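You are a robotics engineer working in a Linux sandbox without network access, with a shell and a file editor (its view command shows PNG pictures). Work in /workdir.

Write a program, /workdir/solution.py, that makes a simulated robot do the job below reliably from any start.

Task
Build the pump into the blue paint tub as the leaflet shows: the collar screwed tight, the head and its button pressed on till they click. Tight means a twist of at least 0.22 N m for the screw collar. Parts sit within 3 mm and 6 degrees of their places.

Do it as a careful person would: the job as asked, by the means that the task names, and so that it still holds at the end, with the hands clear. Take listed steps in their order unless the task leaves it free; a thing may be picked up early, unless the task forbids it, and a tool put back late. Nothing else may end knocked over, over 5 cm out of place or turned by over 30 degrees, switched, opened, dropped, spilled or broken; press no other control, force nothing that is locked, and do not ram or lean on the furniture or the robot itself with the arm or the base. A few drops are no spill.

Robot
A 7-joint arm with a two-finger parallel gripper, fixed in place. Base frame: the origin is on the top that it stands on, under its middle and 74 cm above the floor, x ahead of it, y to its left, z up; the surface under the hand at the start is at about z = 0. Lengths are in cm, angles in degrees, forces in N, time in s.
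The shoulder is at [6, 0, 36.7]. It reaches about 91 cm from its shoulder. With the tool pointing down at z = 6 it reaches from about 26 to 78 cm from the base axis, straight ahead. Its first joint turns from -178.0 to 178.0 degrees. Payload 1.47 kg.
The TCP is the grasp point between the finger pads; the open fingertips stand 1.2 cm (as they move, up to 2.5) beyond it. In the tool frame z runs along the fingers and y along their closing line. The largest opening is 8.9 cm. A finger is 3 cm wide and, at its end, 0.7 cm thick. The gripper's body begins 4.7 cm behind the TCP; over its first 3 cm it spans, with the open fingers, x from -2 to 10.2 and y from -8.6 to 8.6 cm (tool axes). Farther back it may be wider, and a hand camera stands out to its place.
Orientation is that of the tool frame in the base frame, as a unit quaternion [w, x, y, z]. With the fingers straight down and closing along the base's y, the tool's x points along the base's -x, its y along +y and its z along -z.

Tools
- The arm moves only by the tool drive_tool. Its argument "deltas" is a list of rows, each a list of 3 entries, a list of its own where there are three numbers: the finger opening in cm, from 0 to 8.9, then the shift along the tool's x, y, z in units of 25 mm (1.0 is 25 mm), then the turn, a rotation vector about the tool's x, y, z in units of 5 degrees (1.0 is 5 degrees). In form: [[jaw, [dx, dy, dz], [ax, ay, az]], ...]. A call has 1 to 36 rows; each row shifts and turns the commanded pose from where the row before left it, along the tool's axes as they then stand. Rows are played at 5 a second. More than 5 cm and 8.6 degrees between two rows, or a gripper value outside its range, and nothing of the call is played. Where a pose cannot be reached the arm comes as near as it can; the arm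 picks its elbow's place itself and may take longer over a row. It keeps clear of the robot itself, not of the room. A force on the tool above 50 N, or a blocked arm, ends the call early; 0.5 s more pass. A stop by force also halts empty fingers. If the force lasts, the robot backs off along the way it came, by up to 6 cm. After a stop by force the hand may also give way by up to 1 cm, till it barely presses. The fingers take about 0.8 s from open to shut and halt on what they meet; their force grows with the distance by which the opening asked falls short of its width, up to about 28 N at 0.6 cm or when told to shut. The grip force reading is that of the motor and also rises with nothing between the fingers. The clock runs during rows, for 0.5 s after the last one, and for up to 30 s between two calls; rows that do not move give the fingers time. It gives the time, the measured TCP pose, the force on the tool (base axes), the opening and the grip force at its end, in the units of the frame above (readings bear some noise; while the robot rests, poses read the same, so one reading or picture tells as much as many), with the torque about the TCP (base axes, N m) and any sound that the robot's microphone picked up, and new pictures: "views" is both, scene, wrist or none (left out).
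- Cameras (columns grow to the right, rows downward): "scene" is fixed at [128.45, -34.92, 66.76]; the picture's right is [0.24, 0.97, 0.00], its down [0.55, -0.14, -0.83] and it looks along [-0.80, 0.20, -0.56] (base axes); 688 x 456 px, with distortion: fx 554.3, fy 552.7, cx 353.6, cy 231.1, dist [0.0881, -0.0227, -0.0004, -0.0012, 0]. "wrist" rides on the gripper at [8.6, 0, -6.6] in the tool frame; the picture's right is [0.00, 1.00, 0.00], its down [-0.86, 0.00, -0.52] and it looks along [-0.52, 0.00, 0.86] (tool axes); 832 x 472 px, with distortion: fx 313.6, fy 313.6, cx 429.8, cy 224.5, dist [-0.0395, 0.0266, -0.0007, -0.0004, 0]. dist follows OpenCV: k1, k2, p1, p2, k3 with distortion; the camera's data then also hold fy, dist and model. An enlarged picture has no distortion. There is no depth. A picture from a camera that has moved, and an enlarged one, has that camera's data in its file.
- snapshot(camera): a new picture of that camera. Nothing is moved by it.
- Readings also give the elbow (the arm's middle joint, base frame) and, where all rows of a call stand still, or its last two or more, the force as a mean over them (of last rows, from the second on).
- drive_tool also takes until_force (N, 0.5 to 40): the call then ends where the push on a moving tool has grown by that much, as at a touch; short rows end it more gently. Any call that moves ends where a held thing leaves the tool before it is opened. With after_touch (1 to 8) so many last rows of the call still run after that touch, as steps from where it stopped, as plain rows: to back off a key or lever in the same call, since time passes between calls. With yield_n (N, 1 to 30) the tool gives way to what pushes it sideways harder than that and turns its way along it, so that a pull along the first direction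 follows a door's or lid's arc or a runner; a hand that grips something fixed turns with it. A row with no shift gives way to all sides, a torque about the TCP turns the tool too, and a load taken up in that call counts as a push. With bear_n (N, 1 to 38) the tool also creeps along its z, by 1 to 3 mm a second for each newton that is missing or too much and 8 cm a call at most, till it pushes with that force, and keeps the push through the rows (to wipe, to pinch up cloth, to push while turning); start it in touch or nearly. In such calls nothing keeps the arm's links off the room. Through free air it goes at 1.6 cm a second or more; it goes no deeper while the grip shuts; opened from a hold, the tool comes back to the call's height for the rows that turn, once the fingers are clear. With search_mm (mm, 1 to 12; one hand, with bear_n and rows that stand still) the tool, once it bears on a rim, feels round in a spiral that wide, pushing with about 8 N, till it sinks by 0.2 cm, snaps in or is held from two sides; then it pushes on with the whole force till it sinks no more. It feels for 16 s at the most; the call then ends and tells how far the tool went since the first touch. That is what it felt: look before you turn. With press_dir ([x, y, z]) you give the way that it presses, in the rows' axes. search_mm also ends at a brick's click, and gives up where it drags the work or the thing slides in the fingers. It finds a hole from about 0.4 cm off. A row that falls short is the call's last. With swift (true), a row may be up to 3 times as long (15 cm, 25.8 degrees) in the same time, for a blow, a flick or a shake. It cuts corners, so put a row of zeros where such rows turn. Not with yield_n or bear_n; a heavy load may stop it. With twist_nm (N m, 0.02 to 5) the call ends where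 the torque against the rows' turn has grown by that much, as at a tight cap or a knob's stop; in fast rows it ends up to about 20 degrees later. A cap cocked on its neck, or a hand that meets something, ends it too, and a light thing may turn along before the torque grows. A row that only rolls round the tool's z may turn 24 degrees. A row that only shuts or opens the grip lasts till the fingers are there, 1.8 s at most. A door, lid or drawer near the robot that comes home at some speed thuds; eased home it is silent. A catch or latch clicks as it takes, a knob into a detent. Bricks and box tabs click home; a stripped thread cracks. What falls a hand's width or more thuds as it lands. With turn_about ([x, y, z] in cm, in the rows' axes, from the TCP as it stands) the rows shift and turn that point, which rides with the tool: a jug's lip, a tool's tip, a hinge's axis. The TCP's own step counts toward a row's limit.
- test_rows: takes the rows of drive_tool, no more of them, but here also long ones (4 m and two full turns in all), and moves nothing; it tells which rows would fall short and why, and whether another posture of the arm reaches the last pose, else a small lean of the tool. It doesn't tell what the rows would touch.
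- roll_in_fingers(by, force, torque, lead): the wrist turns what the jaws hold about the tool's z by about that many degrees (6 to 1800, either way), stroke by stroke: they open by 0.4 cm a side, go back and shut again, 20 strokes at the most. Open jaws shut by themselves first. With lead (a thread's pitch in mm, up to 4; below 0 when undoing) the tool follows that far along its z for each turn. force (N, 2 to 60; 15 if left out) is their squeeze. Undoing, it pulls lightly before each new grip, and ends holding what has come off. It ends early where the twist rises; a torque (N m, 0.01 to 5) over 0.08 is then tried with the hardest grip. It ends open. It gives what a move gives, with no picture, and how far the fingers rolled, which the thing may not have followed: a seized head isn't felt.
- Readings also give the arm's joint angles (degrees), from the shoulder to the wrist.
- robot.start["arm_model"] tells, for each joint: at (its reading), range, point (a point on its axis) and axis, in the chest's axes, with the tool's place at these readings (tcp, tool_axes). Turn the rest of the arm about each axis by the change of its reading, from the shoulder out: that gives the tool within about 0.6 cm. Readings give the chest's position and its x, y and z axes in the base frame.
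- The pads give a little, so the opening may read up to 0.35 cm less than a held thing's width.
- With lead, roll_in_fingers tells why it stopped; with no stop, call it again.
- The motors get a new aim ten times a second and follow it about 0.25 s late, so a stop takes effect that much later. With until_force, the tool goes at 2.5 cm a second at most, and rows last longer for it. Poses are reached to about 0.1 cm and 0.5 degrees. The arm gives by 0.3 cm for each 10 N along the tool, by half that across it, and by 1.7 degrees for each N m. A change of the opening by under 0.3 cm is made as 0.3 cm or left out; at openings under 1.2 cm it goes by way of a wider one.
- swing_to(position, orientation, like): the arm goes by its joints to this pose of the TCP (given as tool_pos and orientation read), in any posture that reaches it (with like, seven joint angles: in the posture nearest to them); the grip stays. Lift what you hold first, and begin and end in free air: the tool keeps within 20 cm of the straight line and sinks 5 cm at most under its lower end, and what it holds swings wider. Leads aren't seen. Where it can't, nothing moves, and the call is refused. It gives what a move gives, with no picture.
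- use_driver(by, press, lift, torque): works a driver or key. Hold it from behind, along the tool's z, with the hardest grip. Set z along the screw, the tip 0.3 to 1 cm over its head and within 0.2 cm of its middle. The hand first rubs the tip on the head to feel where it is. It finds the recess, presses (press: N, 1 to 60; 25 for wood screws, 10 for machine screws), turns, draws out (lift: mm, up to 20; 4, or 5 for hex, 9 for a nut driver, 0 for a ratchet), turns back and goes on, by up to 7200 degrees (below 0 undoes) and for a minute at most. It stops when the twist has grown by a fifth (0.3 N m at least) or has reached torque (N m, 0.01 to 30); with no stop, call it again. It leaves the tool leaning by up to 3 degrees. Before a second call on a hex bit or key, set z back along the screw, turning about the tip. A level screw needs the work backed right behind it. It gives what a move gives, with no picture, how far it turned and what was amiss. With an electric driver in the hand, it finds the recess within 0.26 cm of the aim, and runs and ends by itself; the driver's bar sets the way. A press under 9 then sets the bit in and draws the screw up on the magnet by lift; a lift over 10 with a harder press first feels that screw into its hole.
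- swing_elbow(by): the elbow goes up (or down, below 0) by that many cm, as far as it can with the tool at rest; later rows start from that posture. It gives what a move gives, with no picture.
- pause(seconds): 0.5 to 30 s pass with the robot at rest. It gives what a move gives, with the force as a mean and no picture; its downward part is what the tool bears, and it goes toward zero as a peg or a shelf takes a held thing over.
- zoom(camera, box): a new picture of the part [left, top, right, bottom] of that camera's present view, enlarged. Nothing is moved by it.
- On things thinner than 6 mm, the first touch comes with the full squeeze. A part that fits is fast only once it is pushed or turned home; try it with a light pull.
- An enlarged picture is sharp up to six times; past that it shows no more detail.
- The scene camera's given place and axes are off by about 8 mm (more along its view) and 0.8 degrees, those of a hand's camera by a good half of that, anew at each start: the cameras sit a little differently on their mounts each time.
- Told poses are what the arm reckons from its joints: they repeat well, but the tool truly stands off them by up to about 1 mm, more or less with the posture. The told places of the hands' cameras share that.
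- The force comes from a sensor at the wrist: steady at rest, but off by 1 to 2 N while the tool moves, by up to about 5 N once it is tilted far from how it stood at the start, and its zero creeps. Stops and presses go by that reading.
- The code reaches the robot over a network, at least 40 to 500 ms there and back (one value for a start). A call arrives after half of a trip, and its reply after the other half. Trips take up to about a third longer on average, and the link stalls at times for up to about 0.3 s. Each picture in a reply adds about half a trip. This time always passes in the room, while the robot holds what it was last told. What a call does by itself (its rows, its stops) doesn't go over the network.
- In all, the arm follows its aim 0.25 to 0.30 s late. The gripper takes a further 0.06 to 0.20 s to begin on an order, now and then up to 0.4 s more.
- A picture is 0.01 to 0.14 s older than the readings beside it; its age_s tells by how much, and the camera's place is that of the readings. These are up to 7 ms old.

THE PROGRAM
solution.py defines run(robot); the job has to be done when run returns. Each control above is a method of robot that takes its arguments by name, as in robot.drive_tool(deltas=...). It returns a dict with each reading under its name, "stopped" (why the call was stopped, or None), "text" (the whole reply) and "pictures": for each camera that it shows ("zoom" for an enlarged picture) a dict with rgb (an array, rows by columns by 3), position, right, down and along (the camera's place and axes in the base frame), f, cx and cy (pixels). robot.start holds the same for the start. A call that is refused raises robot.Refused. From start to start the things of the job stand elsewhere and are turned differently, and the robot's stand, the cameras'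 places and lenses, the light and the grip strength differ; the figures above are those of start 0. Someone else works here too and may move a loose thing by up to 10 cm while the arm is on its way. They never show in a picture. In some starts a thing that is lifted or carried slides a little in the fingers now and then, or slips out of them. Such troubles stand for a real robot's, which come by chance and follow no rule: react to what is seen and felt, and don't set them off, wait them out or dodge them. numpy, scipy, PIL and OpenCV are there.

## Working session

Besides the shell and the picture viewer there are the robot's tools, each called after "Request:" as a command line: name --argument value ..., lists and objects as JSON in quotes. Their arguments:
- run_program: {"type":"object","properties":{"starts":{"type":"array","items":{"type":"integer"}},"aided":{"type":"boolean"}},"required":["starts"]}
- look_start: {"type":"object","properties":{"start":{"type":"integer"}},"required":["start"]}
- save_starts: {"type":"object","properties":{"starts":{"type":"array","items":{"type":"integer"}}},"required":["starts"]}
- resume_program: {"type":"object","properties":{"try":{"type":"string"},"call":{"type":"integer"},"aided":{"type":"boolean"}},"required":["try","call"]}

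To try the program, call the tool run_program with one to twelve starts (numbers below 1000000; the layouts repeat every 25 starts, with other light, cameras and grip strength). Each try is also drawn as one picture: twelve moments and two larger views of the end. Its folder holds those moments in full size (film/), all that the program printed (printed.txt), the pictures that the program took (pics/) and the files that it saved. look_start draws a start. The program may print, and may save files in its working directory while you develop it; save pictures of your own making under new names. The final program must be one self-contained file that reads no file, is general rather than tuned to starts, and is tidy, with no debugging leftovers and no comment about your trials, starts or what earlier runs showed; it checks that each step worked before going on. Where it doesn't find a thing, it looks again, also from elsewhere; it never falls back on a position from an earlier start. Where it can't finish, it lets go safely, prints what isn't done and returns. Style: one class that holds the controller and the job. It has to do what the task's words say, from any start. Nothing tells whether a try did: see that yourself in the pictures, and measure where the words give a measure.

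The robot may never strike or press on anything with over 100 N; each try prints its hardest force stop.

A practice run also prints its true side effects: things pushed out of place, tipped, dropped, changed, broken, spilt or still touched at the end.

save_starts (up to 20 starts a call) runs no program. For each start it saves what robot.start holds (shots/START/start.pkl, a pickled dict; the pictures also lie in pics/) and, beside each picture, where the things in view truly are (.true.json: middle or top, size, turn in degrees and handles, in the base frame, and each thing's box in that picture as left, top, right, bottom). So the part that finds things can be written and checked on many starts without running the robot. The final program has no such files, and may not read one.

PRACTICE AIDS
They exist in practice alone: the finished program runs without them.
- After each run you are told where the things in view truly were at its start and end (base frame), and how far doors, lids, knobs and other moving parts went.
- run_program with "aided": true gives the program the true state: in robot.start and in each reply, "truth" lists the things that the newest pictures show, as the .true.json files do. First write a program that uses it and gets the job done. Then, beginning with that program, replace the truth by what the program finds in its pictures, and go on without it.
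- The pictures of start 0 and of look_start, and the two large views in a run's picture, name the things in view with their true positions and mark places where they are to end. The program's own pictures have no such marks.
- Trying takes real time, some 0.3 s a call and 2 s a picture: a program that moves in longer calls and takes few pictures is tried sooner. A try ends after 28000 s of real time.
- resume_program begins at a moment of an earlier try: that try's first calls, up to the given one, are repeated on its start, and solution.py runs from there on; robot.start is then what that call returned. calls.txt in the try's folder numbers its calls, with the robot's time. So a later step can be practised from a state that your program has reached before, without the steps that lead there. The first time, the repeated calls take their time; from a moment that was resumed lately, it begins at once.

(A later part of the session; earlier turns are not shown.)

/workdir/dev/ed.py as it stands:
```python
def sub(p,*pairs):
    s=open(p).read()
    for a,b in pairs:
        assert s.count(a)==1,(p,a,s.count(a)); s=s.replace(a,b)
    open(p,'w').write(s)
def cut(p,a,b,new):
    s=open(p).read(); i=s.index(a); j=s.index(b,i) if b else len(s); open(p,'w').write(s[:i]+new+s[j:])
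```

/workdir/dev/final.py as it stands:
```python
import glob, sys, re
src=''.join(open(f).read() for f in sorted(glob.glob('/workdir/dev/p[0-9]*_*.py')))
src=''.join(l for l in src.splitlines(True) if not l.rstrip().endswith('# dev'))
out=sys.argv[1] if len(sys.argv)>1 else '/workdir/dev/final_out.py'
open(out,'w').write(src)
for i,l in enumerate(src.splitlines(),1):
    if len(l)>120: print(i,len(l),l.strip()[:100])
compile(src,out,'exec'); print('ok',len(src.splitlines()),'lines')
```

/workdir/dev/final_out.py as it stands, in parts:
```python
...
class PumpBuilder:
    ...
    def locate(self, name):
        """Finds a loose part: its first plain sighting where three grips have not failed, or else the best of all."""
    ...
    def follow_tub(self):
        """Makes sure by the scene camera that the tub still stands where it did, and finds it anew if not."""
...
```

View /workdir/viz/a.png

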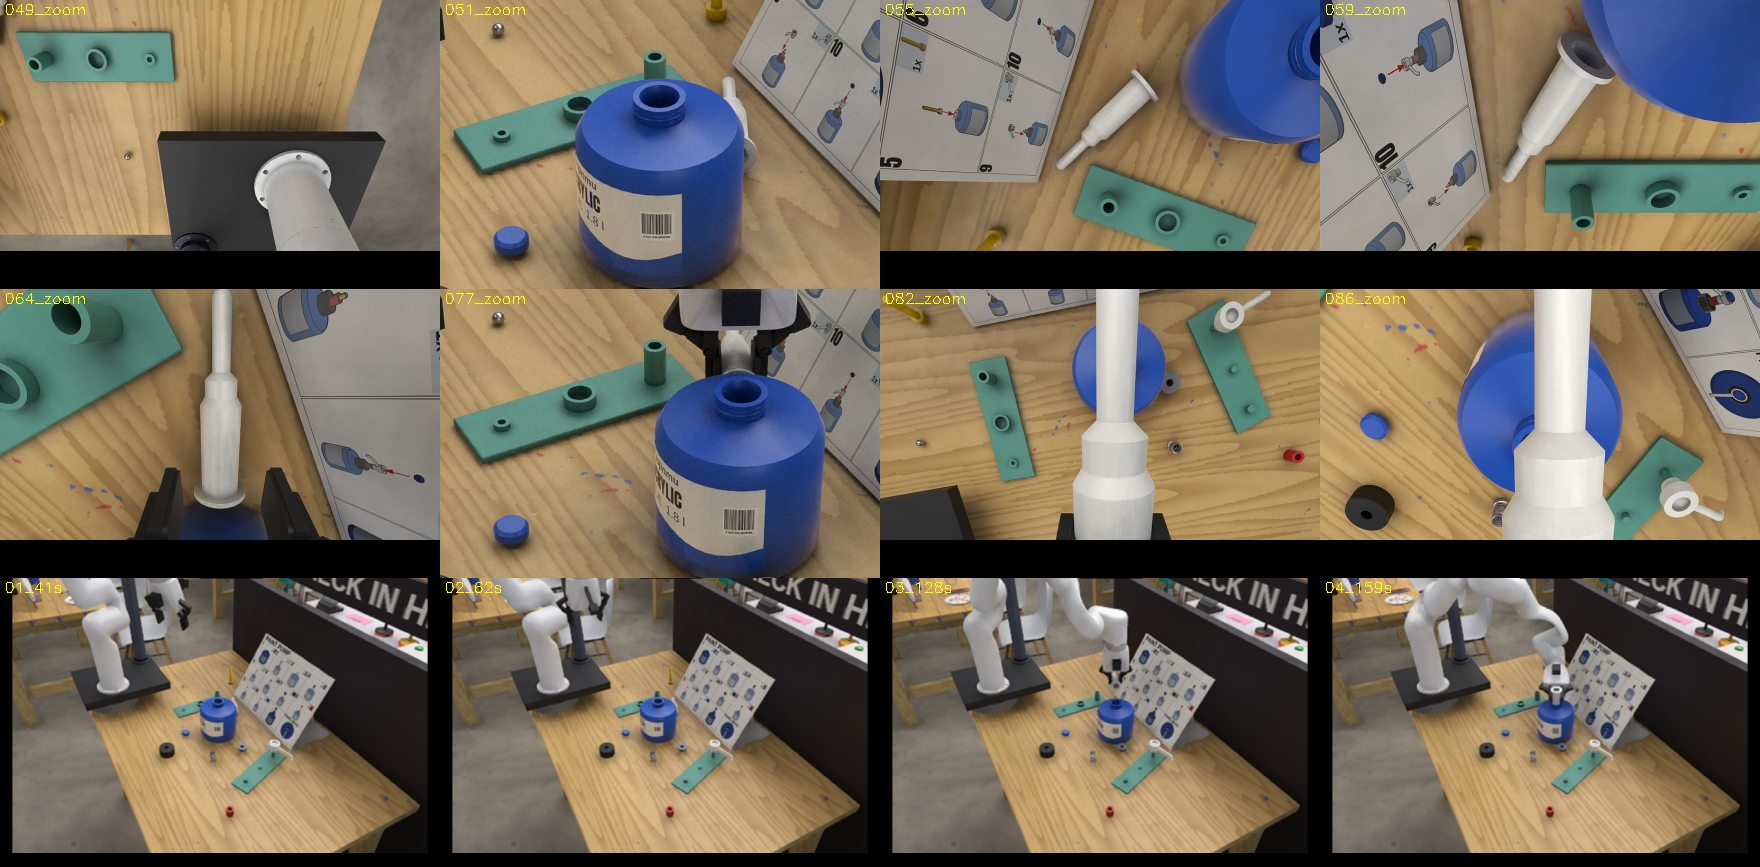

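```bash
cd /workdir && grep -n "follow_tub" solution.py; sed -n '/    def follow_tub/,/    def seat_under/p' solution.py | head -150; sed -n '/    def fetch/,$p' solution.py
```

```text
1507:    def follow_tub(self):
1583:                self.follow_tub()
1685:                self.follow_tub()
1836:            self.follow_tub()
1928:        self.follow_tub()
    def follow_tub(self):
        """Makes sure by the scene camera that the tub still stands where it did, and finds it anew if not."""
        tub = self.things["tub"][:3, 3]
        shift, shown = self.measure_stack([self.zoom_on("scene", tub + 10 * UP, 12)], 0.6)
        if shown > 0.3 and abs(shift).max() < 0.5:
            return
        for distance, radius, slant in ((45, 20, 0), (34, 11, 25), (52, 30, 15), (34, 11, 25)):
            view = self.look_at(self.things["tub"][:3, 3] + 9 * UP, radius, distance, slant, skip=[*STEPS, "tub"])
            shift, shown = self.measure_stack([view], 1.0)
            if shown > 0.45:
                self.shift_stack(shift)
                return
            stack = {name: self.things.pop(name) for name in self.built}
            found = self.find("tub", [view])
            self.things.update(stack)
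            if found and found[0][0] > 0.5:
                self.shift_stack(found[0][1][:3, 3] - self.things["tub"][:3, 3])
        raise Setback("the tub is not where it was")

    def label_heading(self):
        """The heading of the middle of the tub's label, from where its white meets the tub's blue."""
        tub, angles = self.things["tub"][:3, 3], np.arange(0, 360, 0.5)
        wall = tub + 7 * level(angles) + np.arange(4.5, 9.6, 0.5)[:, None, None] * UP
        covered = abs(wrapped(angles[:, None] - angles)) < LABEL_HALF
        votes, weights = np.zeros(len(angles)), np.zeros(len(angles))
        view = self.zoom_on("scene", tub + 7 * UP, 9)
        for looks in range(5):
            eye = self.lens(view)[:3, 3]
            hidden = self.blocked([*self.screens("tub"), *view["hand"]], wall.reshape(-1, 3), eye)
            weight = np.clip((unit(eye - wall) * level(angles)).sum(2) - 0.25, 0, 1) * self.scale(view, tub + 7 * UP)
            weight *= ~hidden.reshape(weight.shape) & self.sees(view, wall)
            votes += (weight * (1 - 2 * self.sample(self.likeness(view, "blue"), self.project(view, wall)))).sum(0)
            weights += weight.sum(0)
            score = covered @ (votes / np.maximum(weights, 20))
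            middle = heading(level(angles[score > score.max() - 0.5]).sum(0))
            if looks > 1 and score.max() - score[abs(wrapped(angles - middle)) > 4].max() > 4:
                return middle
            side = middle + (-1) ** looks * LABEL_HALF
            view = self.look_at(tub + 7 * UP + 4 * level(side), 9, 28, 50, side, skip=["tub"])
        raise Setback("the label's ends were not seen")

    def in_bore(self, name):
        """Looks down the barrel, whose bottom is black: the ball shows as a grey disc, the spring as a grey ring."""
        view = self.look_at(self.things["barrel"][:3, 3] * [1, 1, 0] + MOUTH * UP, 2.5, 18, skip=[*STEPS, "tub"])
        barrel, shown = self.measure(SHAPES["barrel"], self.things["barrel"], [view], [0.3, 0.3, 0.05, 0, 0, 0], 0.6,
                                     self.shape_of("tub"))

        def lightness(radii, height):
            rings = barrel[:3, 3] * [1, 1, 0] + np.multiply.outer(radii, level(np.arange(0, 360, 10.0))) + height * UP
            return np.median(self.sample(view["rgb"], self.project(view, rings)).mean(2))

        radii, height = IN_BORE[name]
        share = lightness(radii, height) / lightness([1.7], MOUTH)
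        return shown > 0.5 and 0.16 < share < 0.6

    def seated(self, name, height):
        """Looks whether a part sits on the tub's axis, upright and at a height; if so, notes its pose."""
        axis = self.things["barrel" if "barrel" in self.built else "tub"][:3, 3] * [1, 1, 0]
        frame = guess = pose(axis + (height + self.things["tub"][2, 3]) * UP) @ spin(self.label)
        if name in IN_BORE:
            there = self.in_bore(name)
        else:
            point = axis + (height + self.top_of(name) - 1) * UP
            views = self.both_views(point, 5)
            frame, shown = self.measure_part(name, guess, views, [0.2, 0.2, 0.3, 3, 3, 8 * (name == "head")], 0.4)
            off = frame[:3, 3] - guess[:3, 3]
            there = np.hypot(*off[:2]) < 0.45 and -0.4 < off[2] < 0.5 and lean_of(frame) < 7
            there = there and shown > 0.6 and self.coloured(name, frame, views) > 0.3
        if there:
            self.things[name] = frame
        return there

    def in_place(self, name, heights):
        """Whether a part sits on the tub at one of some heights, as seen from here or else from two other sides."""
        for slant in (None, 35, 50):
            if slant:
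                self.follow_tub()
                top = self.things["tub"][:3, 3] + (heights[0] + self.top_of(name)) * UP
                self.look_at(top, 5, 22, slant, skip=[*STEPS, "tub"])
            if any(self.seated(name, height) for height in heights):
                return True
        return False

    # Handling parts

    def pick(self, name, frame, pick, grip, angles):
        """Goes over a part, makes sure from there that it is still in its place, and lifts it."""
        self.things[name], width, way = frame, GRIPS[name][0], self.way_up(self.centre_of(name, frame))
        self.tried.append(frame @ pick)
        self.set_fingers(width + SPREAD)
        self.travel(raised(frame @ pick, RISE, way), angles)
        view = self.zoom_on("wrist", self.centre_of(name), self.middle(SHAPES[name])[1] + 1.5)
        frame, shown = self.pin_down(name, frame, view, self.sights)
        if shown < 0.45 or np.linalg.norm(self.centre_of(name, frame) - self.centre_of(name)) > 0.8:
            raise Setback(f"the {name} is no longer where it was")
        self.things[name], target = frame, frame @ pick
        self.settle(raised(target, RISE, way))
        if self.glide(raised(target, 1.5, way), until_force=6) or self.settle(raised(target, 1.5, way)):
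            raise Setback(f"the fingers met something over the {name}")
        if self.glide(target, until_force=5) and self.tool[2, 3] > target[2, 3] + 0.3:
            raise Setback(f"the fingers met something beside the {name}")
        self.set_fingers(0)
        if abs(self.reading["gripper_width"] - width + 0.12) > 0.4:
            raise Setback(f"the {name} is not between the fingers as it should be")
        self.held, self.width = name, self.reading["gripper_width"]
        self.hold = np.linalg.inv(self.tool) @ target @ np.linalg.inv(grip)
        self.glide(raised(self.tool, RISE, way), 6)

    def let_go(self, rise, spread=SPREAD):
        self.held = None
        self.set_fingers(self.width + spread)
        self.glide(raised(self.tool, rise), 6)

    def set_down(self):
        """Puts the held part on a free spot of the table."""
        self.near_seat = False
        self.travel_to_best(*self.ways_down(self.held, np.linalg.inv(self.hold), self.free_spots()))
        self.glide(raised(self.tool, -RISE - 0.3), until_force=3)
        self.let_go(RISE)

    def seat_under(self, name):
    def fetch(self, name):
        """Picks a part up in a grip in which it can go in; till there is one, moves it or a neighbour elsewhere."""
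        for other in self.cut_off_by(name) if name in TALL else ():
            self.move_aside(other)
        for _ in range(6):
            self.locate(name)
            self.near_seat = False
            for direct, *fineness in ((True,), (False,), (True, *CRAMPED), (False, *CRAMPED)):
                grip = self.plan(name, direct, *fineness)
                if grip:
                    self.pick(name, *grip)
                    if direct:
                        return
                    self.set_down()
                    break
            else:
                self.make_room(name)
        raise Setback(f"no grip on the {name} lets it go in")

    def make_room(self, name):
        """Moves a loose part that keeps the fingers from this one, or else shoves this one into the open."""
        if any(self.move_aside(other) for other in self.in_the_way(name)):
            return
        shove = self.plan_shove(name)
        if not shove:
            raise Setback(f"the {name} can't be gripped where it lies")
        start, angles, shift = shove
        self.set_fingers(0)
        self.travel(raised(start, RISE), angles)
        self.settle(raised(start, RISE))
        touched = self.glide(start, until_force=4)
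        if self.tool[2, 3] < start[2, 3] + 0.6:
            self.nudge(-0.2 * UP * touched)
            self.glide(shift @ self.tool, until_force=12)
        self.glide(raised(self.tool, RISE), until_force=8)

    def build_in(self, name):
        """One attempt at a step of the leaflet."""
        self.follow_tub()
        loose = LEVELS[name][0]
        heights = np.arange(FASTENED.get(name, loose), loose + 0.1, 0.5)
        if not (self.near_seat and self.in_place(name, heights)):
            self.clicked = False
            if name == "head":
                self.label = self.label_heading()
            if not self.held:
                self.fetch(name)
            self.put_in(name)
            if not self.in_place(name, heights if self.clicked else heights[::-1]):
                self.lost[name] = self.things.pop(name)[:3, 3]
                raise Setback(f"the {name} is not seen in its place")
        if name in FASTENED:
            if name == "collar":
                self.screw_collar()
            elif not self.clicked:
                self.press_home(name)
            if not self.in_place(name, [FASTENED[name]]):
                raise Setback(f"the {name} is not seen all the way down")
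        self.built.append(name)

    def persist(self, step, *arguments):
        """Does a step, with a new attempt after each setback; tells whether it came off."""
        for _ in range(ATTEMPTS):
            try:
                step(*arguments)
                return True
            except (Setback, self.robot.Refused) as setback:
                print(f"setback: {setback}")
                self.back_off()
        return False

    def give_up(self):
        """Where a part is still in the fingers, lowers it till it touches something and lets it go."""
        with contextlib.suppress(Setback, self.robot.Refused):
            if self.held:
                self.glide(raised(self.tool, -self.lowest(self.held, self.things[self.held])), until_force=3)
                self.let_go(RISE)

    def build(self):
        """Does the whole job; gives what is not done."""
        if not self.persist(self.survey):
            return ["nothing is built in"]
        for name in STEPS:
            self.tried, self.near_seat, self.clicked = [], False, False
            if not self.persist(self.build_in, name):
                self.give_up()
                return [f"the {part} is not built in" for part in STEPS if part not in self.built]
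        return [] if self.persist(self.align_head) else ["the head is not lined up with the tub and its label"]


def run(robot):
    undone = PumpBuilder(robot).build()
    print("Not done: " + "; ".join(undone) if undone else "The pump is built in.")
```

```bash
cd /workdir && sed -n '/    def bare_table/,/    def measure(/p' solution.py; sed -n '/    def pick(/,/    def hand_shape/p' solution.py
```

```text
    def bare_table(self, views):
        """Places all over the table, as far as the views show it, that are well inside its edges."""
        x, y = grid(np.arange(-12, 97, 2.5), np.arange(-96, 97, 2.5))
        spots, votes = np.c_[x, y, 0 * x], 0.0
        for view in views:
            shown = self.sees(view, spots) & ~self.blocked(self.screens(), spots, self.lens(view)[:3, 3])
            votes += shown * (self.sample(self.ground(view), self.project(view, spots[None]))[0] - 0.5)
        corners = [self.skin(piece, 8).reshape(-1, 3) for piece in self.screens("stand", "ball", "spring")]
        hull = cv2.convexHull(np.vstack(corners)[:, :2].astype(np.float32))
        table = (votes > 0) | np.array([cv2.pointPolygonTest(hull, (x, y), False) > 0 for x, y, _ in spots])
        table = cv2.medianBlur(table.reshape(len(set(y)), -1).astype(np.uint8), 3)
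        return spots[cv2.distanceTransform(table, cv2.DIST_L2, 5).ravel() * 2.5 > 12]

    def refresh(self, view, skip):
        """Brings the map up to date on the loose things that have come into a picture or have moved in it."""
        for name in LOOKS:
            if name in self.built or name in (skip, "ball"):
                continue
            known = name in self.things and self.sees(view, self.centre_of(name))
            if not known or self.support(SHAPES[name], self.things[name], [view], self.screens(name)) < 0.25:
                found = self.find(name, [view])
                if found and found[0][0] > (0.85 if known else 1.0):
                    self.things[name] = found[0][1]

    def searches(self, name):
        """Sets of pictures in which to seek a part: first where it was last, then ever farther afield."""
        tub = self.things["tub"][:3, 3]
        if name in self.things:
            self.lost[name] = self.centre_of(name)
            self.things.pop(name)
        last = self.lost.get(name, tub) * [1, 1, 0]
        if name in self.lost:
            with contextlib.suppress(Setback):
                view = self.look_at(last, 15, 38, skip=STEPS)
                self.refresh(view, name)
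                yield [view]
            yield self.sweep(last, 25)
        yield self.sweep(tub, 54, 20)
        yield self.sweep(tub, 90)

    def borne_out(self, name, frame, views):
        """The support that the best of some views gives to a resting part's pose."""
        play, screens = np.minimum(self.play_of(name, frame), SLIGHT), self.screens(name)
        return max((self.measure(SHAPES[name], frame, [view], play, 0.2, screens)[1] for view in views), default=0.0)

    def sightings(self, name):
        """Poses in which a loose part shows from close by: each with how far it is beyond doubt, and its pictures."""
        size = self.middle(SHAPES[name])[1]
        for views in self.searches(name):
            visited = []
            for score, guess in self.find(name, views):
                centre = self.centre_of(name, guess)
                if score < 0.45 or len(visited) > 3 or any(np.linalg.norm(centre - other) < 3 for other in visited):
                    continue
                visited.append(centre)
                with contextlib.suppress(Setback):
                    close = self.look_at(centre, size + 2.5, 20 + size, 32)
                    others = [view for view in views if self.sees(view, centre)]
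                    rough = self.find(name, [close], [guess])[:3]
                    found = [self.pin_down(name, frame, close, others) for _, frame in rough]
                    frame, shown = max(found, key=lambda each: each[1] + 0.4 * self.borne_out(name, each[0], others))
                    if name == "piston":  # yellow makes faint edges on wood, and nothing else is yellow
                        shown += 0.2 * self.coloured(name, frame, [close])
                    yield shown - 0.55 - 0.5 * self.doubt(name, frame, [close]), frame, [close, *others]
                    if name != "ball" and self.coloured(name, frame, [close]) > 0.5:  # it may lean on something
                        centre = self.centre_of(name, frame)
                        side = heading(self.lens(close)[:3, 3] - centre) + 80
                        pair = [close, self.look_at(centre, size + 3.5, 20 + size, 32, side)]
                        frame, shown = self.propped(name, centre, pair)
                        yield shown - 0.6 - 0.5 * self.doubt(name, frame, pair), frame, pair

    def locate(self, name):
        """Finds a loose part: its first plain sighting where three grips have not failed, or else the best of all."""
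        best = -0.15, None, []
        for margin, frame, sights in self.sightings(name):
            centre = self.centre_of(name, frame)
            if sum(np.hypot(*(each[:2, 3] - centre[:2])) < 3.5 for each in self.tried) > 2:
                margin = min(margin, margin / 10 - 0.1)
            best = max(best, (margin, frame, sights), key=lambda each: each[0])
            if margin > 0:
                break
        if not best[2]:
            raise Setback(f"the {name} was not found")
        _, self.things[name], self.sights = best

    def measure(self, shape, frame, views, play, slack, screens, axes=np.eye(3)):
    def pick(self, name, frame, pick, grip, angles):
        """Goes over a part, makes sure from there that it is still in its place, and lifts it."""
        self.things[name], width, way = frame, GRIPS[name][0], self.way_up(self.centre_of(name, frame))
        self.tried.append(frame @ pick)
        self.set_fingers(width + SPREAD)
        self.travel(raised(frame @ pick, RISE, way), angles)
        view = self.zoom_on("wrist", self.centre_of(name), self.middle(SHAPES[name])[1] + 1.5)
        frame, shown = self.pin_down(name, frame, view, self.sights)
        if shown < 0.45 or np.linalg.norm(self.centre_of(name, frame) - self.centre_of(name)) > 0.8:
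            raise Setback(f"the {name} is no longer where it was")
        self.things[name], target = frame, frame @ pick
        self.settle(raised(target, RISE, way))
        if self.glide(raised(target, 1.5, way), until_force=6) or self.settle(raised(target, 1.5, way)):
            raise Setback(f"the fingers met something over the {name}")
        if self.glide(target, until_force=5) and self.tool[2, 3] > target[2, 3] + 0.3:
            raise Setback(f"the fingers met something beside the {name}")
        self.set_fingers(0)
        if abs(self.reading["gripper_width"] - width + 0.12) > 0.4:
            raise Setback(f"the {name} is not between the fingers as it should be")
        self.held, self.width = name, self.reading["gripper_width"]
        self.hold = np.linalg.inv(self.tool) @ target @ np.linalg.inv(grip)
        self.glide(raised(self.tool, RISE, way), 6)

    def let_go(self, rise, spread=SPREAD):
        self.held = None
        self.set_fingers(self.width + spread)
        self.glide(raised(self.tool, rise), 6)

    def set_down(self):
        """Puts the held part on a free spot of the table."""
        self.near_seat = False
        self.travel_to_best(*self.ways_down(self.held, np.linalg.inv(self.hold), self.free_spots()))
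        self.glide(raised(self.tool, -RISE - 0.3), until_force=3)
        self.let_go(RISE)

    def seat_under(self, name):
        """The built part that takes this one, and the point of it to aim at."""
        under = {"barrel": "tub", "button": "head"}.get(name, "piston" if "piston" in self.built else "barrel")
        return under, moved(self.things[under], self.top_of(under) * UP)[0]

    def aim(self, name):
        """Measures the held part and what takes it in the same pictures; gives the point to aim at if both are seen."""
        under, point = self.seat_under(name)
        views = self.both_views((point + self.centre_of(name)) / 2, {"barrel": 8.5, "piston": 7}.get(name, 4.5))
        shift, shown = self.measure_stack(views, 0.7)
        if shown < 0.3:
            return None
        self.shift_stack(shift)
        if under != "tub":
            play = [0.1, 0.1, 0.05, 3, 3, 0] if under == "piston" else [0.1, 0.1, 0.05, 1, 1, 0]
            frame, shown = self.measure(SHAPES[under], self.things[under], views, play, 0.3, self.screens(under))
            self.things[under] = frame if shown > 0.3 else self.things[under]
        if name == "head":
            frame = self.measure_part(name, self.things[name], views, [0.2, 0.2, 0.2, 2, 2, 8], 0.3)[0]
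            self.hold = self.hold @ spin(heading(frame[:3, 0] @ self.things[name][:3, :3]))
        frame, shown = self.see_held(views)
        if shown < {"ball": 0.15, "spring": 0.3}.get(name, 0.45):
            return None
        self.hold, self.things[name] = np.linalg.inv(self.tool) @ frame, frame
        return self.seat_under(name)[1]

    def see_held(self, views):
        """The held part's pose and its support: as it was gripped, unless it plainly slid or swung between the pads."""
        name, best = self.held, (-1.0, None, 0.0)
        shape, screens, pad = SHAPES[name], self.screens(name), (fingertip(GRIPS[name][0]) - 1) * UP
        fast, sunk = [0.01, 0.05, 0.01, 0, 0, 0], [0.01, 0.05, 0.5, 0, 0, 0]
        free = [0.5, 0.05, 0.5] + ([0, 0, 0] if name == "ball" else [1, 6, 1])
        trials = [(0.0, fast, 0, 0), (0.05, sunk, 1.0, 0), (0.05, sunk, 2.2, 0), (0.15, free, 0, 0)]
        trials += [(0.15, free, slack, swing) for slack in (1.0, 2.2) for swing in (0, 10, -10, 22, -22)]
        for handicap, play, slack, swing in trials:
            if best[0] < 0.85 - handicap - abs(swing) / 100 and not (swing and name == "ball"):
                guess = self.tool @ pose(pad, (0, swing, 0)) @ pose(-pad) @ self.hold
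                frame, shown = self.measure(shape, guess, views, play, slack, screens, self.tool[:3, :3])
                score = np.dot([0.7, 0.3], [self.support(shape, frame, [view], screens) for view in views])
                handicap += 0.15 * max(0.0, frame[2, 3] - self.things[name][2, 3])
                handicap *= 1.8 if LOOKS[name][0] == "steel" else 1  # gleams make false edges
                best = max(best, (score - handicap, frame, shown), key=lambda each: each[0])
        return best[1:]

    def upright(self, name, place):
        """The tool pose that holds the part upright with its origin at a place."""
        part = self.tool @ self.hold
        part = pose(turn=unit(np.cross(part[:3, 2], UP)) * lean_of(part)) @ part
        if name == "head":
            part = spin(wrapped(self.label - heading(part[:3, 0]))) @ part
        part[:3, 3] = place
        return part @ np.linalg.inv(self.hold)

    def line_up(self, name):
        """Takes the held part upright over the tub; gives the place under it where it has to go down."""
        point, hover, tried = None, LEVELS[name][2] + HOVER, []
        for _ in range(4):
            if point is None:
                self.follow_tub()
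                frames, angles, cost = self.ways_in(name, np.linalg.inv(self.hold))
                self.travel_to_best(frames, angles, cost + 3 * self.repeats(frames, tried))
                tried.append(self.tool)
                point = self.seat_under(name)[1]
            aside = np.cross(self.tool[:3, 1], UP) * 2.0 * (name != "barrel")
            self.settle(self.upright(name, point * [1, 1, 0] + aside + hover * UP))
            point = self.aim(name)
            if point is not None and lean_of(self.things[name]) < 3:
                return point * [1, 1, 0]
        raise Setback(f"the {name} could not be lined up with the tub")

    def enter(self, name):
        """Lines the held part up by sight and lowers it by feel into the mouth of its place; tells if it went in."""
        place, top = self.line_up(name), LEVELS[name][2]
        self.settle(self.upright(name, place + (top + HOVER) * UP))
        entry = max(self.release_height(name, np.linalg.inv(self.hold)), top - (1.3 if name == "spring" else 0.8))
        for offset in [0 * UP, *(0.22 * level(np.arange(0, 360, 90.0)))]:
            self.settle(self.upright(name, place + offset + (top + 0.4) * UP))
            self.tare()
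            self.lower(self.upright(name, place + offset + entry * UP), 14)
            if self.clicked or self.things[name][2, 3] < entry + 0.3:
                return True
            self.ease_off()
        self.glide(raised(self.tool, HOVER + 1), 6)
        return False

    def put_in(self, name):
        """Takes the held part down into its place and lets it go."""
        self.near_seat = True
        if not (self.enter(name) or self.enter(name)):
            raise Setback(f"the {name} did not go in")
        height, top = self.release_height(name, np.linalg.inv(self.hold)), LEVELS[name][2]
        guide = {"barrel": "tub", "piston": "barrel", "bush": "barrel", "collar": "barrel"}.get(name, name)
        place = self.things[guide][:3, 3] * [1, 1, 0]
        if name == "head":
            self.lower(self.upright(name, place + (FASTENED[name] - 0.6) * UP), HARDEST)
        elif height < top - 0.8:
            self.lower(self.upright(name, place + height * UP), 12)
        self.ease_off()
        if not self.clicked:
            if self.things[name][2, 3] > height + 0.5:
                raise Setback(f"the {name} stuck on its way down")
            shift, shown = self.measure_stack(self.both_views(place + 13 * UP, 9), 0.5)
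            if shown < 0.3 or abs(shift).max() > 0.8:
                raise Setback(f"the tub is no longer under the {name}")
        if name == "barrel":  # its flange has to drop through between the fingers
            self.let_go(RISE, 2.5 * SPREAD)
        else:
            self.let_go(max(5.0, top + 3 - height))

    # Working by feel

    def tare(self):
        self.zero = np.array(self.note(self.robot.pause(seconds=0.5))["force"])

    def felt(self):
        return np.array(self.reading["force"]) - self.zero

    def nudge(self, shift, roll=0):
        """A small shift (base axes) and roll of the tool, and a rest for steady readings."""
        self.drive([[shift @ self.tool[:3, :3], roll * UP], STILL, STILL])

    def lower(self, target, most):
        """Lowers the tool to a pose and tells whether it got there or something clicked.

        Where it meets something, it presses on in small steps up to the force most, and gives way sideways.
        """
        free = self.felt()[2] < 2
        for _ in range(60):
            before = self.tool[2, 3]
            if free:
                self.glide(target, until_force=4)
            else:
                self.nudge(self.felt() * [0.012, 0.012, 0] - 0.12 * UP)
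                target = pose((self.tool[:3, 3] - target[:3, 3]) * [1, 1, 0]) @ target
            if self.clicked or self.tool[2, 3] < target[2, 3] + 0.15:
                return True
            if self.felt()[2] > most or not free and self.reading["stopped"]:
                break
            free = not free and self.felt()[2] < 1 and before - self.tool[2, 3] > 0.08
        return False

    def ease_off(self):
        for _ in range(5):
            if self.felt()[2] < 2:
                break
            self.nudge(self.felt() * [0.012, 0.012, 0.04])

    def over_stack(self, name, height, opening, yaws=np.arange(0, 360, 15.0)):
        """Takes the hand over a built part, with the wrist free to roll; gives the tool's pose at a height there."""
        place = self.things[name][:3, 3] * [1, 1, 0] + height * UP
        frames = hand_frame(yaws, 0, place)
        angles, cost = self.rate(frames, opening, RISE, STEPS)
        self.set_fingers(opening)
        self.travel_to_best(raised(frames, RISE), angles, cost + (angles[:, 6] / 40) ** 2)
        target = frames[abs(wrapped(yaws - heading(self.tool[:3, 0]))).argmin()]
        self.settle(raised(target, RISE))
        return target

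    def screw_collar(self):
        """Rolls the collar down its thread, stroke by stroke, and twists it tight where it stops."""
        opening, height = GRIPS["collar"][0] + 1.4, self.things["collar"][2, 3]
        target = raised(self.over_stack("collar", height + 3.3, opening), -height)
        if self.glide(raised(target, height), until_force=6):
            raise Setback("the fingers met something beside the collar")
        tight = False
        for _ in range(14):
            self.settle(raised(target, height))
            reply = self.note(self.robot.roll_in_fingers(by=120, force=15, torque=0.12, lead=10 * PITCH))
            height = max(height - PITCH * reply["fingers rolled"] / 360, FASTENED["collar"] - 0.15)
            if "twist" in str(reply["stopped"]) and height < FASTENED["collar"] + 0.5:
                self.settle(raised(target, height))
                tight = self.twist_tight()
                self.set_fingers(opening)
            if tight:
                break
        self.glide(raised(self.tool, RISE), 6)
        if not tight:
            raise Setback("the collar did not come tight")

    def twist_tight(self):
        """Twists the collar, bearing on it so that the tub stays put; tells whether it took the torque."""
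        self.tare()
        slack, twist = self.reading["torque"][2], 0.0
        self.set_fingers(0)
        for _ in range(20):
            push = self.felt()[2]
            roll = 0 if push < 7 else 1 if twist > 0.1 else 3
            self.nudge(self.felt() * [0.008, 0.008, 0] - np.clip((12 - push) / 30, -0.1, 0.2) * UP, roll)
            twist = min(self.reading["torque"][2], self.note(self.robot.pause(seconds=0.5))["torque"][2]) - slack
            if twist > TIGHT:
                break
        self.ease_off()
        return twist > TIGHT

    def press_home(self, name):
        """Presses on the head or the button with the fingertips, ever harder, till it clicks."""
        opening = 1.2 if name == "head" else 0.0
        target = self.over_stack(name, FASTENED[name] + self.top_of(name) + fingertip(opening), opening)
        self.settle(raised(target, 1.8))
        self.tare()
        self.lower(raised(target, -0.8), HARDEST)
        self.ease_off()
        self.glide(raised(target, RISE))
        if not self.clicked:
            raise Setback(f"the {name} did not click")

    def align_head(self):
        """Looks whether the head is on the tub's axis with its spout over the middle of the label, and sets it so."""
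        for leeway in (0.24, 0.26, 0.28, 0.3):
            self.follow_tub()
            self.label = self.label_heading()
            view = self.look_at(self.centre_of("head"), 7, 24, skip=[*STEPS, "tub"])
            frame, shown = self.measure_part("head", self.things["head"], [view], [0.3, 0.3, 0.05, 1, 1, 8], 0.5)
            tub, button = (self.measure(SHAPES[name], self.things[name], [view], [0.4, 0.4, 0, 0, 0, 0], 0.5,
                                        self.screens(name))[0] for name in ("tub", "button"))
            off, aside = wrapped(self.label - heading(frame[:3, 0])), (button - tub)[:3, 3] * [1, 1, 0]
            if shown < 0.5:
                raise Setback("the spout was not seen")
            self.things["head"] = frame
            if abs(off) < 2.5 and np.linalg.norm(aside) < leeway:
                return
            width, (bottom, _) = GRIPS["head"][:2]
            target = self.over_stack("head", FASTENED["head"] + bottom + fingertip(width), width + SPREAD,
                                     heading(frame[:3, 0]) + np.array([0, 180]))
            if self.glide(target, until_force=6):
                raise Setback("the fingers met something beside the head")
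            self.set_fingers(0)
            self.nudge(-0.6 * aside.clip(-0.3, 0.3))
            self.glide(self.tool @ spin(-np.clip(off, -60, 60)), twist_nm=0.4)
            self.set_fingers(width + SPREAD)
            self.glide(raised(self.tool, RISE), 6)
        raise Setback("the head does not stay as it is set")

    # The job

    def back_off(self):
        """After a setback: up from whatever is near, and no part left in the fingers."""
        for _ in range(3):
            with contextlib.suppress(Setback, self.robot.Refused):
                self.width = self.reading["gripper_width"]
                if self.held and self.width < 0.5:
                    self.lost[self.held] = self.things.pop(self.held)[:3, 3]
                    self.held = None
                if self.opening == 0 and (self.clicked or not self.held):
                    self.held = None
                    self.set_fingers(self.width + SPREAD)
                if self.path_room(self.angles[None])[0] < 4:
                    depth = LEVELS[self.held][2] - self.things[self.held][2, 3] if self.held and self.near_seat else 0
                    way = self.way_up(self.tool[:3, 3] * [1, 1, 0] + UP)
                    self.glide(raised(self.tool, max(depth, RISE) + HOVER, way), 6, until_force=15)
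                if self.held:
                    self.set_down()
                return

    def move_aside(self, name):
        """Takes a loose part to a free spot; tells whether there was a grip for that."""
        self.locate(name)
        grip = self.plan(name, False) or self.plan(name, False, *CRAMPED)
        if grip:
            self.pick(name, *grip)
            self.set_down()
        return bool(grip)

    def fetch(self, name):
        """Picks a part up in a grip in which it can go in; till there is one, moves it or a neighbour elsewhere."""
        for other in self.cut_off_by(name) if name in TALL else ():
            self.move_aside(other)
        for _ in range(6):
            self.locate(name)
            self.near_seat = False
            for direct, *fineness in ((True,), (False,), (True, *CRAMPED), (False, *CRAMPED)):
                grip = self.plan(name, direct, *fineness)
                if grip:
                    self.pick(name, *grip)
                    if direct:
                        return
                    self.set_down()
                    break
            else:
                self.make_room(name)
        raise Setback(f"no grip on the {name} lets it go in")

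    def make_room(self, name):
        """Moves a loose part that keeps the fingers from this one, or else shoves this one into the open."""
        if any(self.move_aside(other) for other in self.in_the_way(name)):
            return
        shove = self.plan_shove(name)
        if not shove:
            raise Setback(f"the {name} can't be gripped where it lies")
        start, angles, shift = shove
        self.set_fingers(0)
        self.travel(raised(start, RISE), angles)
        self.settle(raised(start, RISE))
        touched = self.glide(start, until_force=4)
        if self.tool[2, 3] < start[2, 3] + 0.6:
            self.nudge(-0.2 * UP * touched)
            self.glide(shift @ self.tool, until_force=12)
        self.glide(raised(self.tool, RISE), until_force=8)

    def build_in(self, name):
        """One attempt at a step of the leaflet."""
        self.follow_tub()
        loose = LEVELS[name][0]
        heights = np.arange(FASTENED.get(name, loose), loose + 0.1, 0.5)
        if not (self.near_seat and self.in_place(name, heights)):
            self.clicked = False
            if name == "head":
                self.label = self.label_heading()
            if not self.held:
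                self.fetch(name)
            self.put_in(name)
            if not self.in_place(name, heights if self.clicked else heights[::-1]):
                self.lost[name] = self.things.pop(name)[:3, 3]
                raise Setback(f"the {name} is not seen in its place")
        if name in FASTENED:
            if name == "collar":
                self.screw_collar()
            elif not self.clicked:
                self.press_home(name)
            if not self.in_place(name, [FASTENED[name]]):
                raise Setback(f"the {name} is not seen all the way down")
        self.built.append(name)

    def persist(self, step, *arguments):
        """Does a step, with a new attempt after each setback; tells whether it came off."""
        for _ in range(ATTEMPTS):
            try:
                step(*arguments)
                return True
            except (Setback, self.robot.Refused) as setback:
                print(f"setback: {setback}")
                self.back_off()
        return False

    def give_up(self):
        """Where a part is still in the fingers, lowers it till it touches something and lets it go."""
        with contextlib.suppress(Setback, self.robot.Refused):
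            if self.held:
                self.glide(raised(self.tool, -self.lowest(self.held, self.things[self.held])), until_force=3)
                self.let_go(RISE)

    def build(self):
        """Does the whole job; gives what is not done."""
        if not self.persist(self.survey):
            return ["nothing is built in"]
        for name in STEPS:
            self.tried, self.near_seat, self.clicked = [], False, False
            if not self.persist(self.build_in, name):
                self.give_up()
                return [f"the {part} is not built in" for part in STEPS if part not in self.built]
        return [] if self.persist(self.align_head) else ["the head is not lined up with the tub and its label"]


def run(robot):
    undone = PumpBuilder(robot).build()
    print("Not done: " + "; ".join(undone) if undone else "The pump is built in.")
```

```bash
cd /workdir && python - <<'E'
import sys; sys.path.insert(0,'dev')
from ed import *
sub('dev/p8_job.py',("        self.locate(name)\n        grip = self.plan","        self.locate(name)\n        self.follow_tub()\n        grip = self.plan"),
("            self.locate(name)\n            self.near_seat = False\n","            self.locate(name)\n            self.follow_tub()\n            self.near_seat = False\n"))
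E
python dev/final.py && cp dev/final_out.py dev/final_v12.py && mkdir -p dev/bak10 && cp dev/p[0-9]*_*.py dev/bak10/ && cp dev/final_v12.py solution.py && diff dev/final_v11.py dev/final_v12.py
```

```text
ok 1984 lines
1883a1884
>         self.follow_tub()
1895a1897
>             self.follow_tub()
```

Request:
run_program --starts '[118,196,197,198,199,200,201,202]'

```text
start 118: the program ran to its end; ended at 930 s after 600 calls; force stops 0; side effects: none; picture: runs/074_start118/film.png
truly, at the start (base frame, cm): blue paint tub middle [41.8, 29.7, 7.5], turned -5.0 degrees; pump barrel middle [30.9, 42.9, 1.5], turned 62.0 degrees; valve ball middle [5.6, 30.1, 0.7], turned 174.0 degrees; pump spring middle [55.0, 20.6, 2.0], turned -86.0 degrees; pump piston middle [13.3, 51.2, 4.3], turned 79.0 degrees; guide bush middle [55.4, 32.5, 1.0], turned -163.0 degrees; lock sleeve middle [78.3, 14.5, 1.3], turned 145.0 degrees; screw collar middle [43.6, 7.6, 1.5], turned 159.0 degrees; pump head middle [67.3, 41.3, 5.6], turned 111.0 degrees; blue button middle [37.2, 17.7, 0.9], turned -54.0 degrees; leaflet middle [43.0, 57.7, 13.3], turned 0.0 degrees; well rack middle [23.0, 31.0, 2.4], turned 0.0 degrees; cordless table lamp middle [5.0, 95.0, 28.0], turned 180.0 degrees
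truly, at the end (base frame, cm): blue paint tub middle [41.7, 29.7, 7.5], turned -12.0 degrees; lock sleeve middle [41.6, 29.6, 17.9], turned 100.0 degrees; screw collar middle [41.7, 29.7, 15.1], turned -80.0 degrees; pump head middle [40.9, 26.6, 21.3], turned -13.0 degrees; blue button middle [41.6, 29.7, 23.4], turned 157.0 degrees; well rack middle [23.0, 31.0, 2.4], turned 0.0 degrees
The pump is built in.

start 196: the program ran to its end; ended at 788 s after 582 calls; force stops 0; side effects: none; picture: runs/074_start196/film.png
truly, at the start (base frame, cm): blue paint tub middle [42.0, 20.6, 7.5], turned -73.0 degrees; pump barrel middle [56.8, 43.9, 1.5], turned -85.0 degrees; valve ball middle [15.1, 29.1, 0.7], turned 49.0 degrees; pump spring middle [55.4, 26.5, 2.0], turned -44.0 degrees; pump piston middle [56.0, 33.2, 4.3], turned -35.0 degrees; guide bush middle [74.0, 3.9, 1.0], turned -169.0 degrees; lock sleeve middle [52.9, 38.6, 1.3], turned 76.0 degrees; screw collar middle [20.5, 48.6, 1.5], turned 55.0 degrees; pump head middle [71.7, 42.7, 5.6], turned 90.0 degrees; blue button middle [45.7, 42.3, 0.9], turned 59.0 degrees
truly, at the end (base frame, cm): blue paint tub middle [42.0, 20.7, 7.5], turned -74.0 degrees; lock sleeve middle [42.0, 20.7, 17.9], turned 0.0 degrees; screw collar middle [42.0, 20.7, 15.1], turned 80.0 degrees; pump head middle [39.0, 19.9, 21.3], turned -74.0 degrees; blue button middle [42.0, 20.7, 23.4], turned -16.0 degrees; well rack middle [28.0, 31.0, 2.4], turned 0.0 degrees
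The pump is built in.

start 197: the program ran to its end; ended at 963 s after 659 calls; force stops 0; side effects: none; picture: runs/074_start197/film.png
truly, at the start (base frame, cm): blue paint tub middle [42.9, 35.2, 7.5], turned 66.0 degrees; pump barrel middle [23.4, 27.9, 2.3], turned -55.0 degrees; valve ball middle [35.2, 19.3, 0.7], turned -86.0 degrees; pump spring middle [44.7, 20.1, 2.0], turned -20.0 degrees; pump piston middle [42.3, 11.0, 4.3], turned 146.0 degrees; guide bush middle [62.5, 32.3, 1.4], turned 93.0 degrees; lock sleeve middle [73.7, 31.6, 1.3], turned 99.0 degrees; screw collar middle [9.0, 42.2, 1.5], turned 82.0 degrees; pump head middle [65.1, 26.8, 5.6], turned 93.0 degrees; blue button middle [13.3, 34.5, 0.9], turned -7.0 degrees; well rack middle [23.0, 31.0, 2.4], turned 0.0 degrees; peg rack middle [62.3, 18.7, 2.7], turned 3.0 degrees; leaflet middle [39.1, 56.8, 13.3], turned 0.0 degrees
truly, at the end (base frame, cm): blue paint tub middle [42.9, 35.1, 7.5], turned 59.0 degrees; lock sleeve middle [42.8, 35.0, 17.9], turned 47.0 degrees; screw collar middle [42.9, 35.1, 15.1], turned 124.0 degrees; pump head middle [45.5, 33.5, 21.3], turned 60.0 degrees; blue button middle [42.8, 35.0, 23.4], turned 2.0 degrees; leaflet middle [39.1, 56.8, 13.3], turned 0.0 degrees; well rack middle [23.1, 31.0, 2.4], turned 0.0 degrees
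setback: the arm was stopped on its way (the held thing left the tool; the commanded pose is now the measured one)
The pump is built in.

start 198: the program ran to its end; ended at 979 s after 606 calls; force stops 0; side effects: none; picture: runs/074_start198/film.png
truly, at the start (base frame, cm): blue paint tub middle [43.3, 24.7, 7.5], turned 119.0 degrees; pump barrel middle [58.2, 41.5, 1.5], turned -120.0 degrees; valve ball middle [54.4, 4.9, 0.7], turned 16.0 degrees; pump spring middle [23.6, -4.1, 2.0], turned -63.0 degrees; pump piston middle [72.7, 12.6, 4.3], turned -80.0 degrees; guide bush middle [26.0, -14.7, 1.0], turned 50.0 degrees; lock sleeve middle [29.8, 17.0, 1.3], turned -84.0 degrees; screw collar middle [80.2, 29.7, 1.5], turned -105.0 degrees; pump head middle [48.0, -14.5, 5.6], turned -45.0 degrees; blue button middle [51.8, 13.1, 0.9], turned -55.0 degrees; peg rack middle [44.7, -6.5, 2.7], turned -135.0 degrees
truly, at the end (base frame, cm): blue paint tub middle [43.2, 24.6, 7.5], turned 116.0 degrees; lock sleeve middle [43.3, 24.6, 17.9], turned -80.0 degrees; screw collar middle [43.2, 24.6, 15.1], turned 124.0 degrees; pump head middle [46.1, 25.9, 21.3], turned 115.0 degrees; blue button middle [43.3, 24.6, 23.4], turned 18.0 degrees
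setback: the spring is no longer where it was
The pump is built in.

start 199: the program ran to its end; ended at 884 s after 612 calls; force stops 0; side effects: none; picture: runs/074_start199/film.png
truly, at the start (base frame, cm): blue paint tub middle [42.4, -14.0, 7.5], turned 64.0 degrees; pump barrel middle [29.8, 6.0, 1.8], turned -76.0 degrees; valve ball middle [65.8, -7.4, 0.7], turned 105.0 degrees; pump spring middle [52.2, -23.7, 2.0], turned 129.0 degrees; pump piston middle [58.5, -19.4, 4.3], turned -3.0 degrees; guide bush middle [65.2, -17.6, 1.4], turned -91.0 degrees; lock sleeve middle [59.2, -41.0, 1.3], turned 101.0 degrees; screw collar middle [18.7, 16.4, 1.5], turned -166.0 degrees; pump head middle [76.3, -16.9, 5.6], turned 57.0 degrees; blue button middle [51.9, -2.8, 0.9], turned 4.0 degrees; well rack middle [38.2, 5.7, 2.4], turned -45.0 degrees; leaflet middle [72.0, 9.2, 13.3], turned -45.0 degrees; peg rack middle [69.2, -21.8, 2.7], turned -33.0 degrees
truly, at the end (base frame, cm): blue paint tub middle [42.6, -14.0, 7.5], turned 57.0 degrees; lock sleeve middle [42.7, -14.0, 17.9], turned 64.0 degrees; screw collar middle [42.6, -14.0, 15.1], turned -91.0 degrees; pump head middle [45.4, -15.6, 21.3], turned 58.0 degrees; blue button middle [42.7, -14.0, 23.4], turned -71.0 degrees; well rack middle [38.2, 5.7, 2.4], turned -45.0 degrees
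The pump is built in.

start 200: the program ran to its end; ended at 767 s after 572 calls; force stops 0; side effects: none; picture: runs/074_start200/film.png
truly, at the start (base frame, cm): blue paint tub middle [40.7, -32.8, 7.5], turned -64.0 degrees; pump barrel middle [60.8, -30.5, 1.9], turned 139.0 degrees; valve ball middle [76.6, -27.6, 0.7], turned -174.0 degrees; pump spring middle [34.3, 1.8, 1.0], turned 162.0 degrees; pump piston middle [39.6, -50.4, 4.3], turned -101.0 degrees; guide bush middle [48.3, -11.6, 1.0], turned -126.0 degrees; lock sleeve middle [39.3, 4.3, 1.3], turned -55.0 degrees; screw collar middle [58.2, -23.1, 1.5], turned -138.0 degrees; pump head middle [22.8, -18.1, 5.6], turned -107.0 degrees; blue button middle [58.9, -52.4, 0.9], turned -86.0 degrees; peg rack middle [28.2, -11.4, 2.7], turned 163.0 degrees
truly, at the end (base frame, cm): blue paint tub middle [40.7, -32.7, 7.5], turned -70.0 degrees; lock sleeve middle [40.7, -32.8, 17.9], turned -52.0 degrees; screw collar middle [40.7, -32.7, 15.1], turned 58.0 degrees; pump head middle [37.8, -33.9, 21.3], turned -70.0 degrees; blue button middle [40.8, -32.8, 23.4], turned -86.0 degrees; leaflet middle [15.8, -37.1, 13.3], turned 137.0 degrees; peg rack middle [28.1, -11.5, 2.7], turned 163.0 degrees; well rack middle [53.8, -41.0, 2.4], turned 135.0 degrees
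The pump is built in.

start 201: the program ran to its end; ended at 885 s after 641 calls; force stops 0; side effects: none; picture: runs/074_start201/film.png
truly, at the start (base frame, cm): blue paint tub middle [51.9, 22.8, 7.5], turned 56.0 degrees; pump barrel middle [28.4, 46.8, 1.5], turned 85.0 degrees; valve ball middle [19.4, 25.3, 0.7], turned -131.0 degrees; pump spring middle [83.7, 28.6, 2.0], turned 119.0 degrees; pump piston middle [34.3, 15.5, 4.3], turned -106.0 degrees; guide bush middle [51.8, 41.9, 1.0], turned 155.0 degrees; lock sleeve middle [74.2, 9.3, 1.3], turned -153.0 degrees; screw collar middle [16.7, 48.5, 1.5], turned -4.0 degrees; pump head middle [74.3, 33.2, 5.6], turned 85.0 degrees; blue button middle [18.0, 31.8, 0.9], turned 52.0 degrees; well rack middle [28.0, 31.0, 2.4], turned 0.0 degrees; leaflet middle [48.0, 57.7, 13.3], turned 0.0 degrees
truly, at the end (base frame, cm): blue paint tub middle [51.9, 22.8, 7.5], turned 55.0 degrees; lock sleeve middle [51.9, 22.7, 17.9], turned 177.0 degrees; screw collar middle [51.9, 22.8, 15.1], turned 78.0 degrees; pump head middle [54.5, 20.9, 21.3], turned 54.0 degrees; blue button middle [51.9, 22.7, 23.4], turned -24.0 degrees; peg rack middle [70.5, 25.3, 2.7], turned -5.0 degrees; well rack middle [28.0, 31.0, 2.4], turned 0.0 degrees
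setback: the piston stuck on its way down
The pump is built in.

start 202: the program ran to its end; ended at 806 s after 604 calls; force stops 0; side effects: none; picture: runs/074_start202/film.png
truly, at the start (base frame, cm): blue paint tub middle [44.3, 24.0, 7.5], turned 4.0 degrees; pump barrel middle [48.5, 41.0, 1.5], turned 93.0 degrees; valve ball middle [31.3, 19.2, 0.7], turned 38.0 degrees; pump spring middle [51.4, 37.4, 2.0], turned 47.0 degrees; pump piston middle [37.2, 36.6, 4.3], turned -3.0 degrees; guide bush middle [63.1, 28.1, 1.8], turned -33.0 degrees; lock sleeve middle [56.6, 14.5, 1.3], turned 171.0 degrees; screw collar middle [18.9, 11.2, 1.5], turned -15.0 degrees; pump head middle [71.1, 33.4, 5.6], turned 76.0 degrees; blue button middle [13.4, 45.8, 0.9], turned 41.0 degrees
truly, at the end (base frame, cm): blue paint tub middle [44.3, 24.0, 7.5], turned -3.0 degrees; lock sleeve middle [44.3, 24.1, 17.9], turned 132.0 degrees; screw collar middle [44.3, 24.0, 15.1], turned -93.0 degrees; pump head middle [44.2, 20.9, 21.4], turned -2.0 degrees; blue button middle [44.3, 24.1, 23.4], turned 116.0 degrees; well rack middle [23.0, 31.0, 2.4], turned 0.0 degrees
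setback: the spring is not between the fingers as it should be
The pump is built in.
```

```bash
cd /workdir && cmp solution.py dev/final_v12.py && echo "solution.py = v12"; ls runs | tail -10
```

```text
solution.py = v12
073_start165
073_start189
074_start118
074_start196
074_start197
074_start198
074_start199
074_start200
074_start201
074_start202
```

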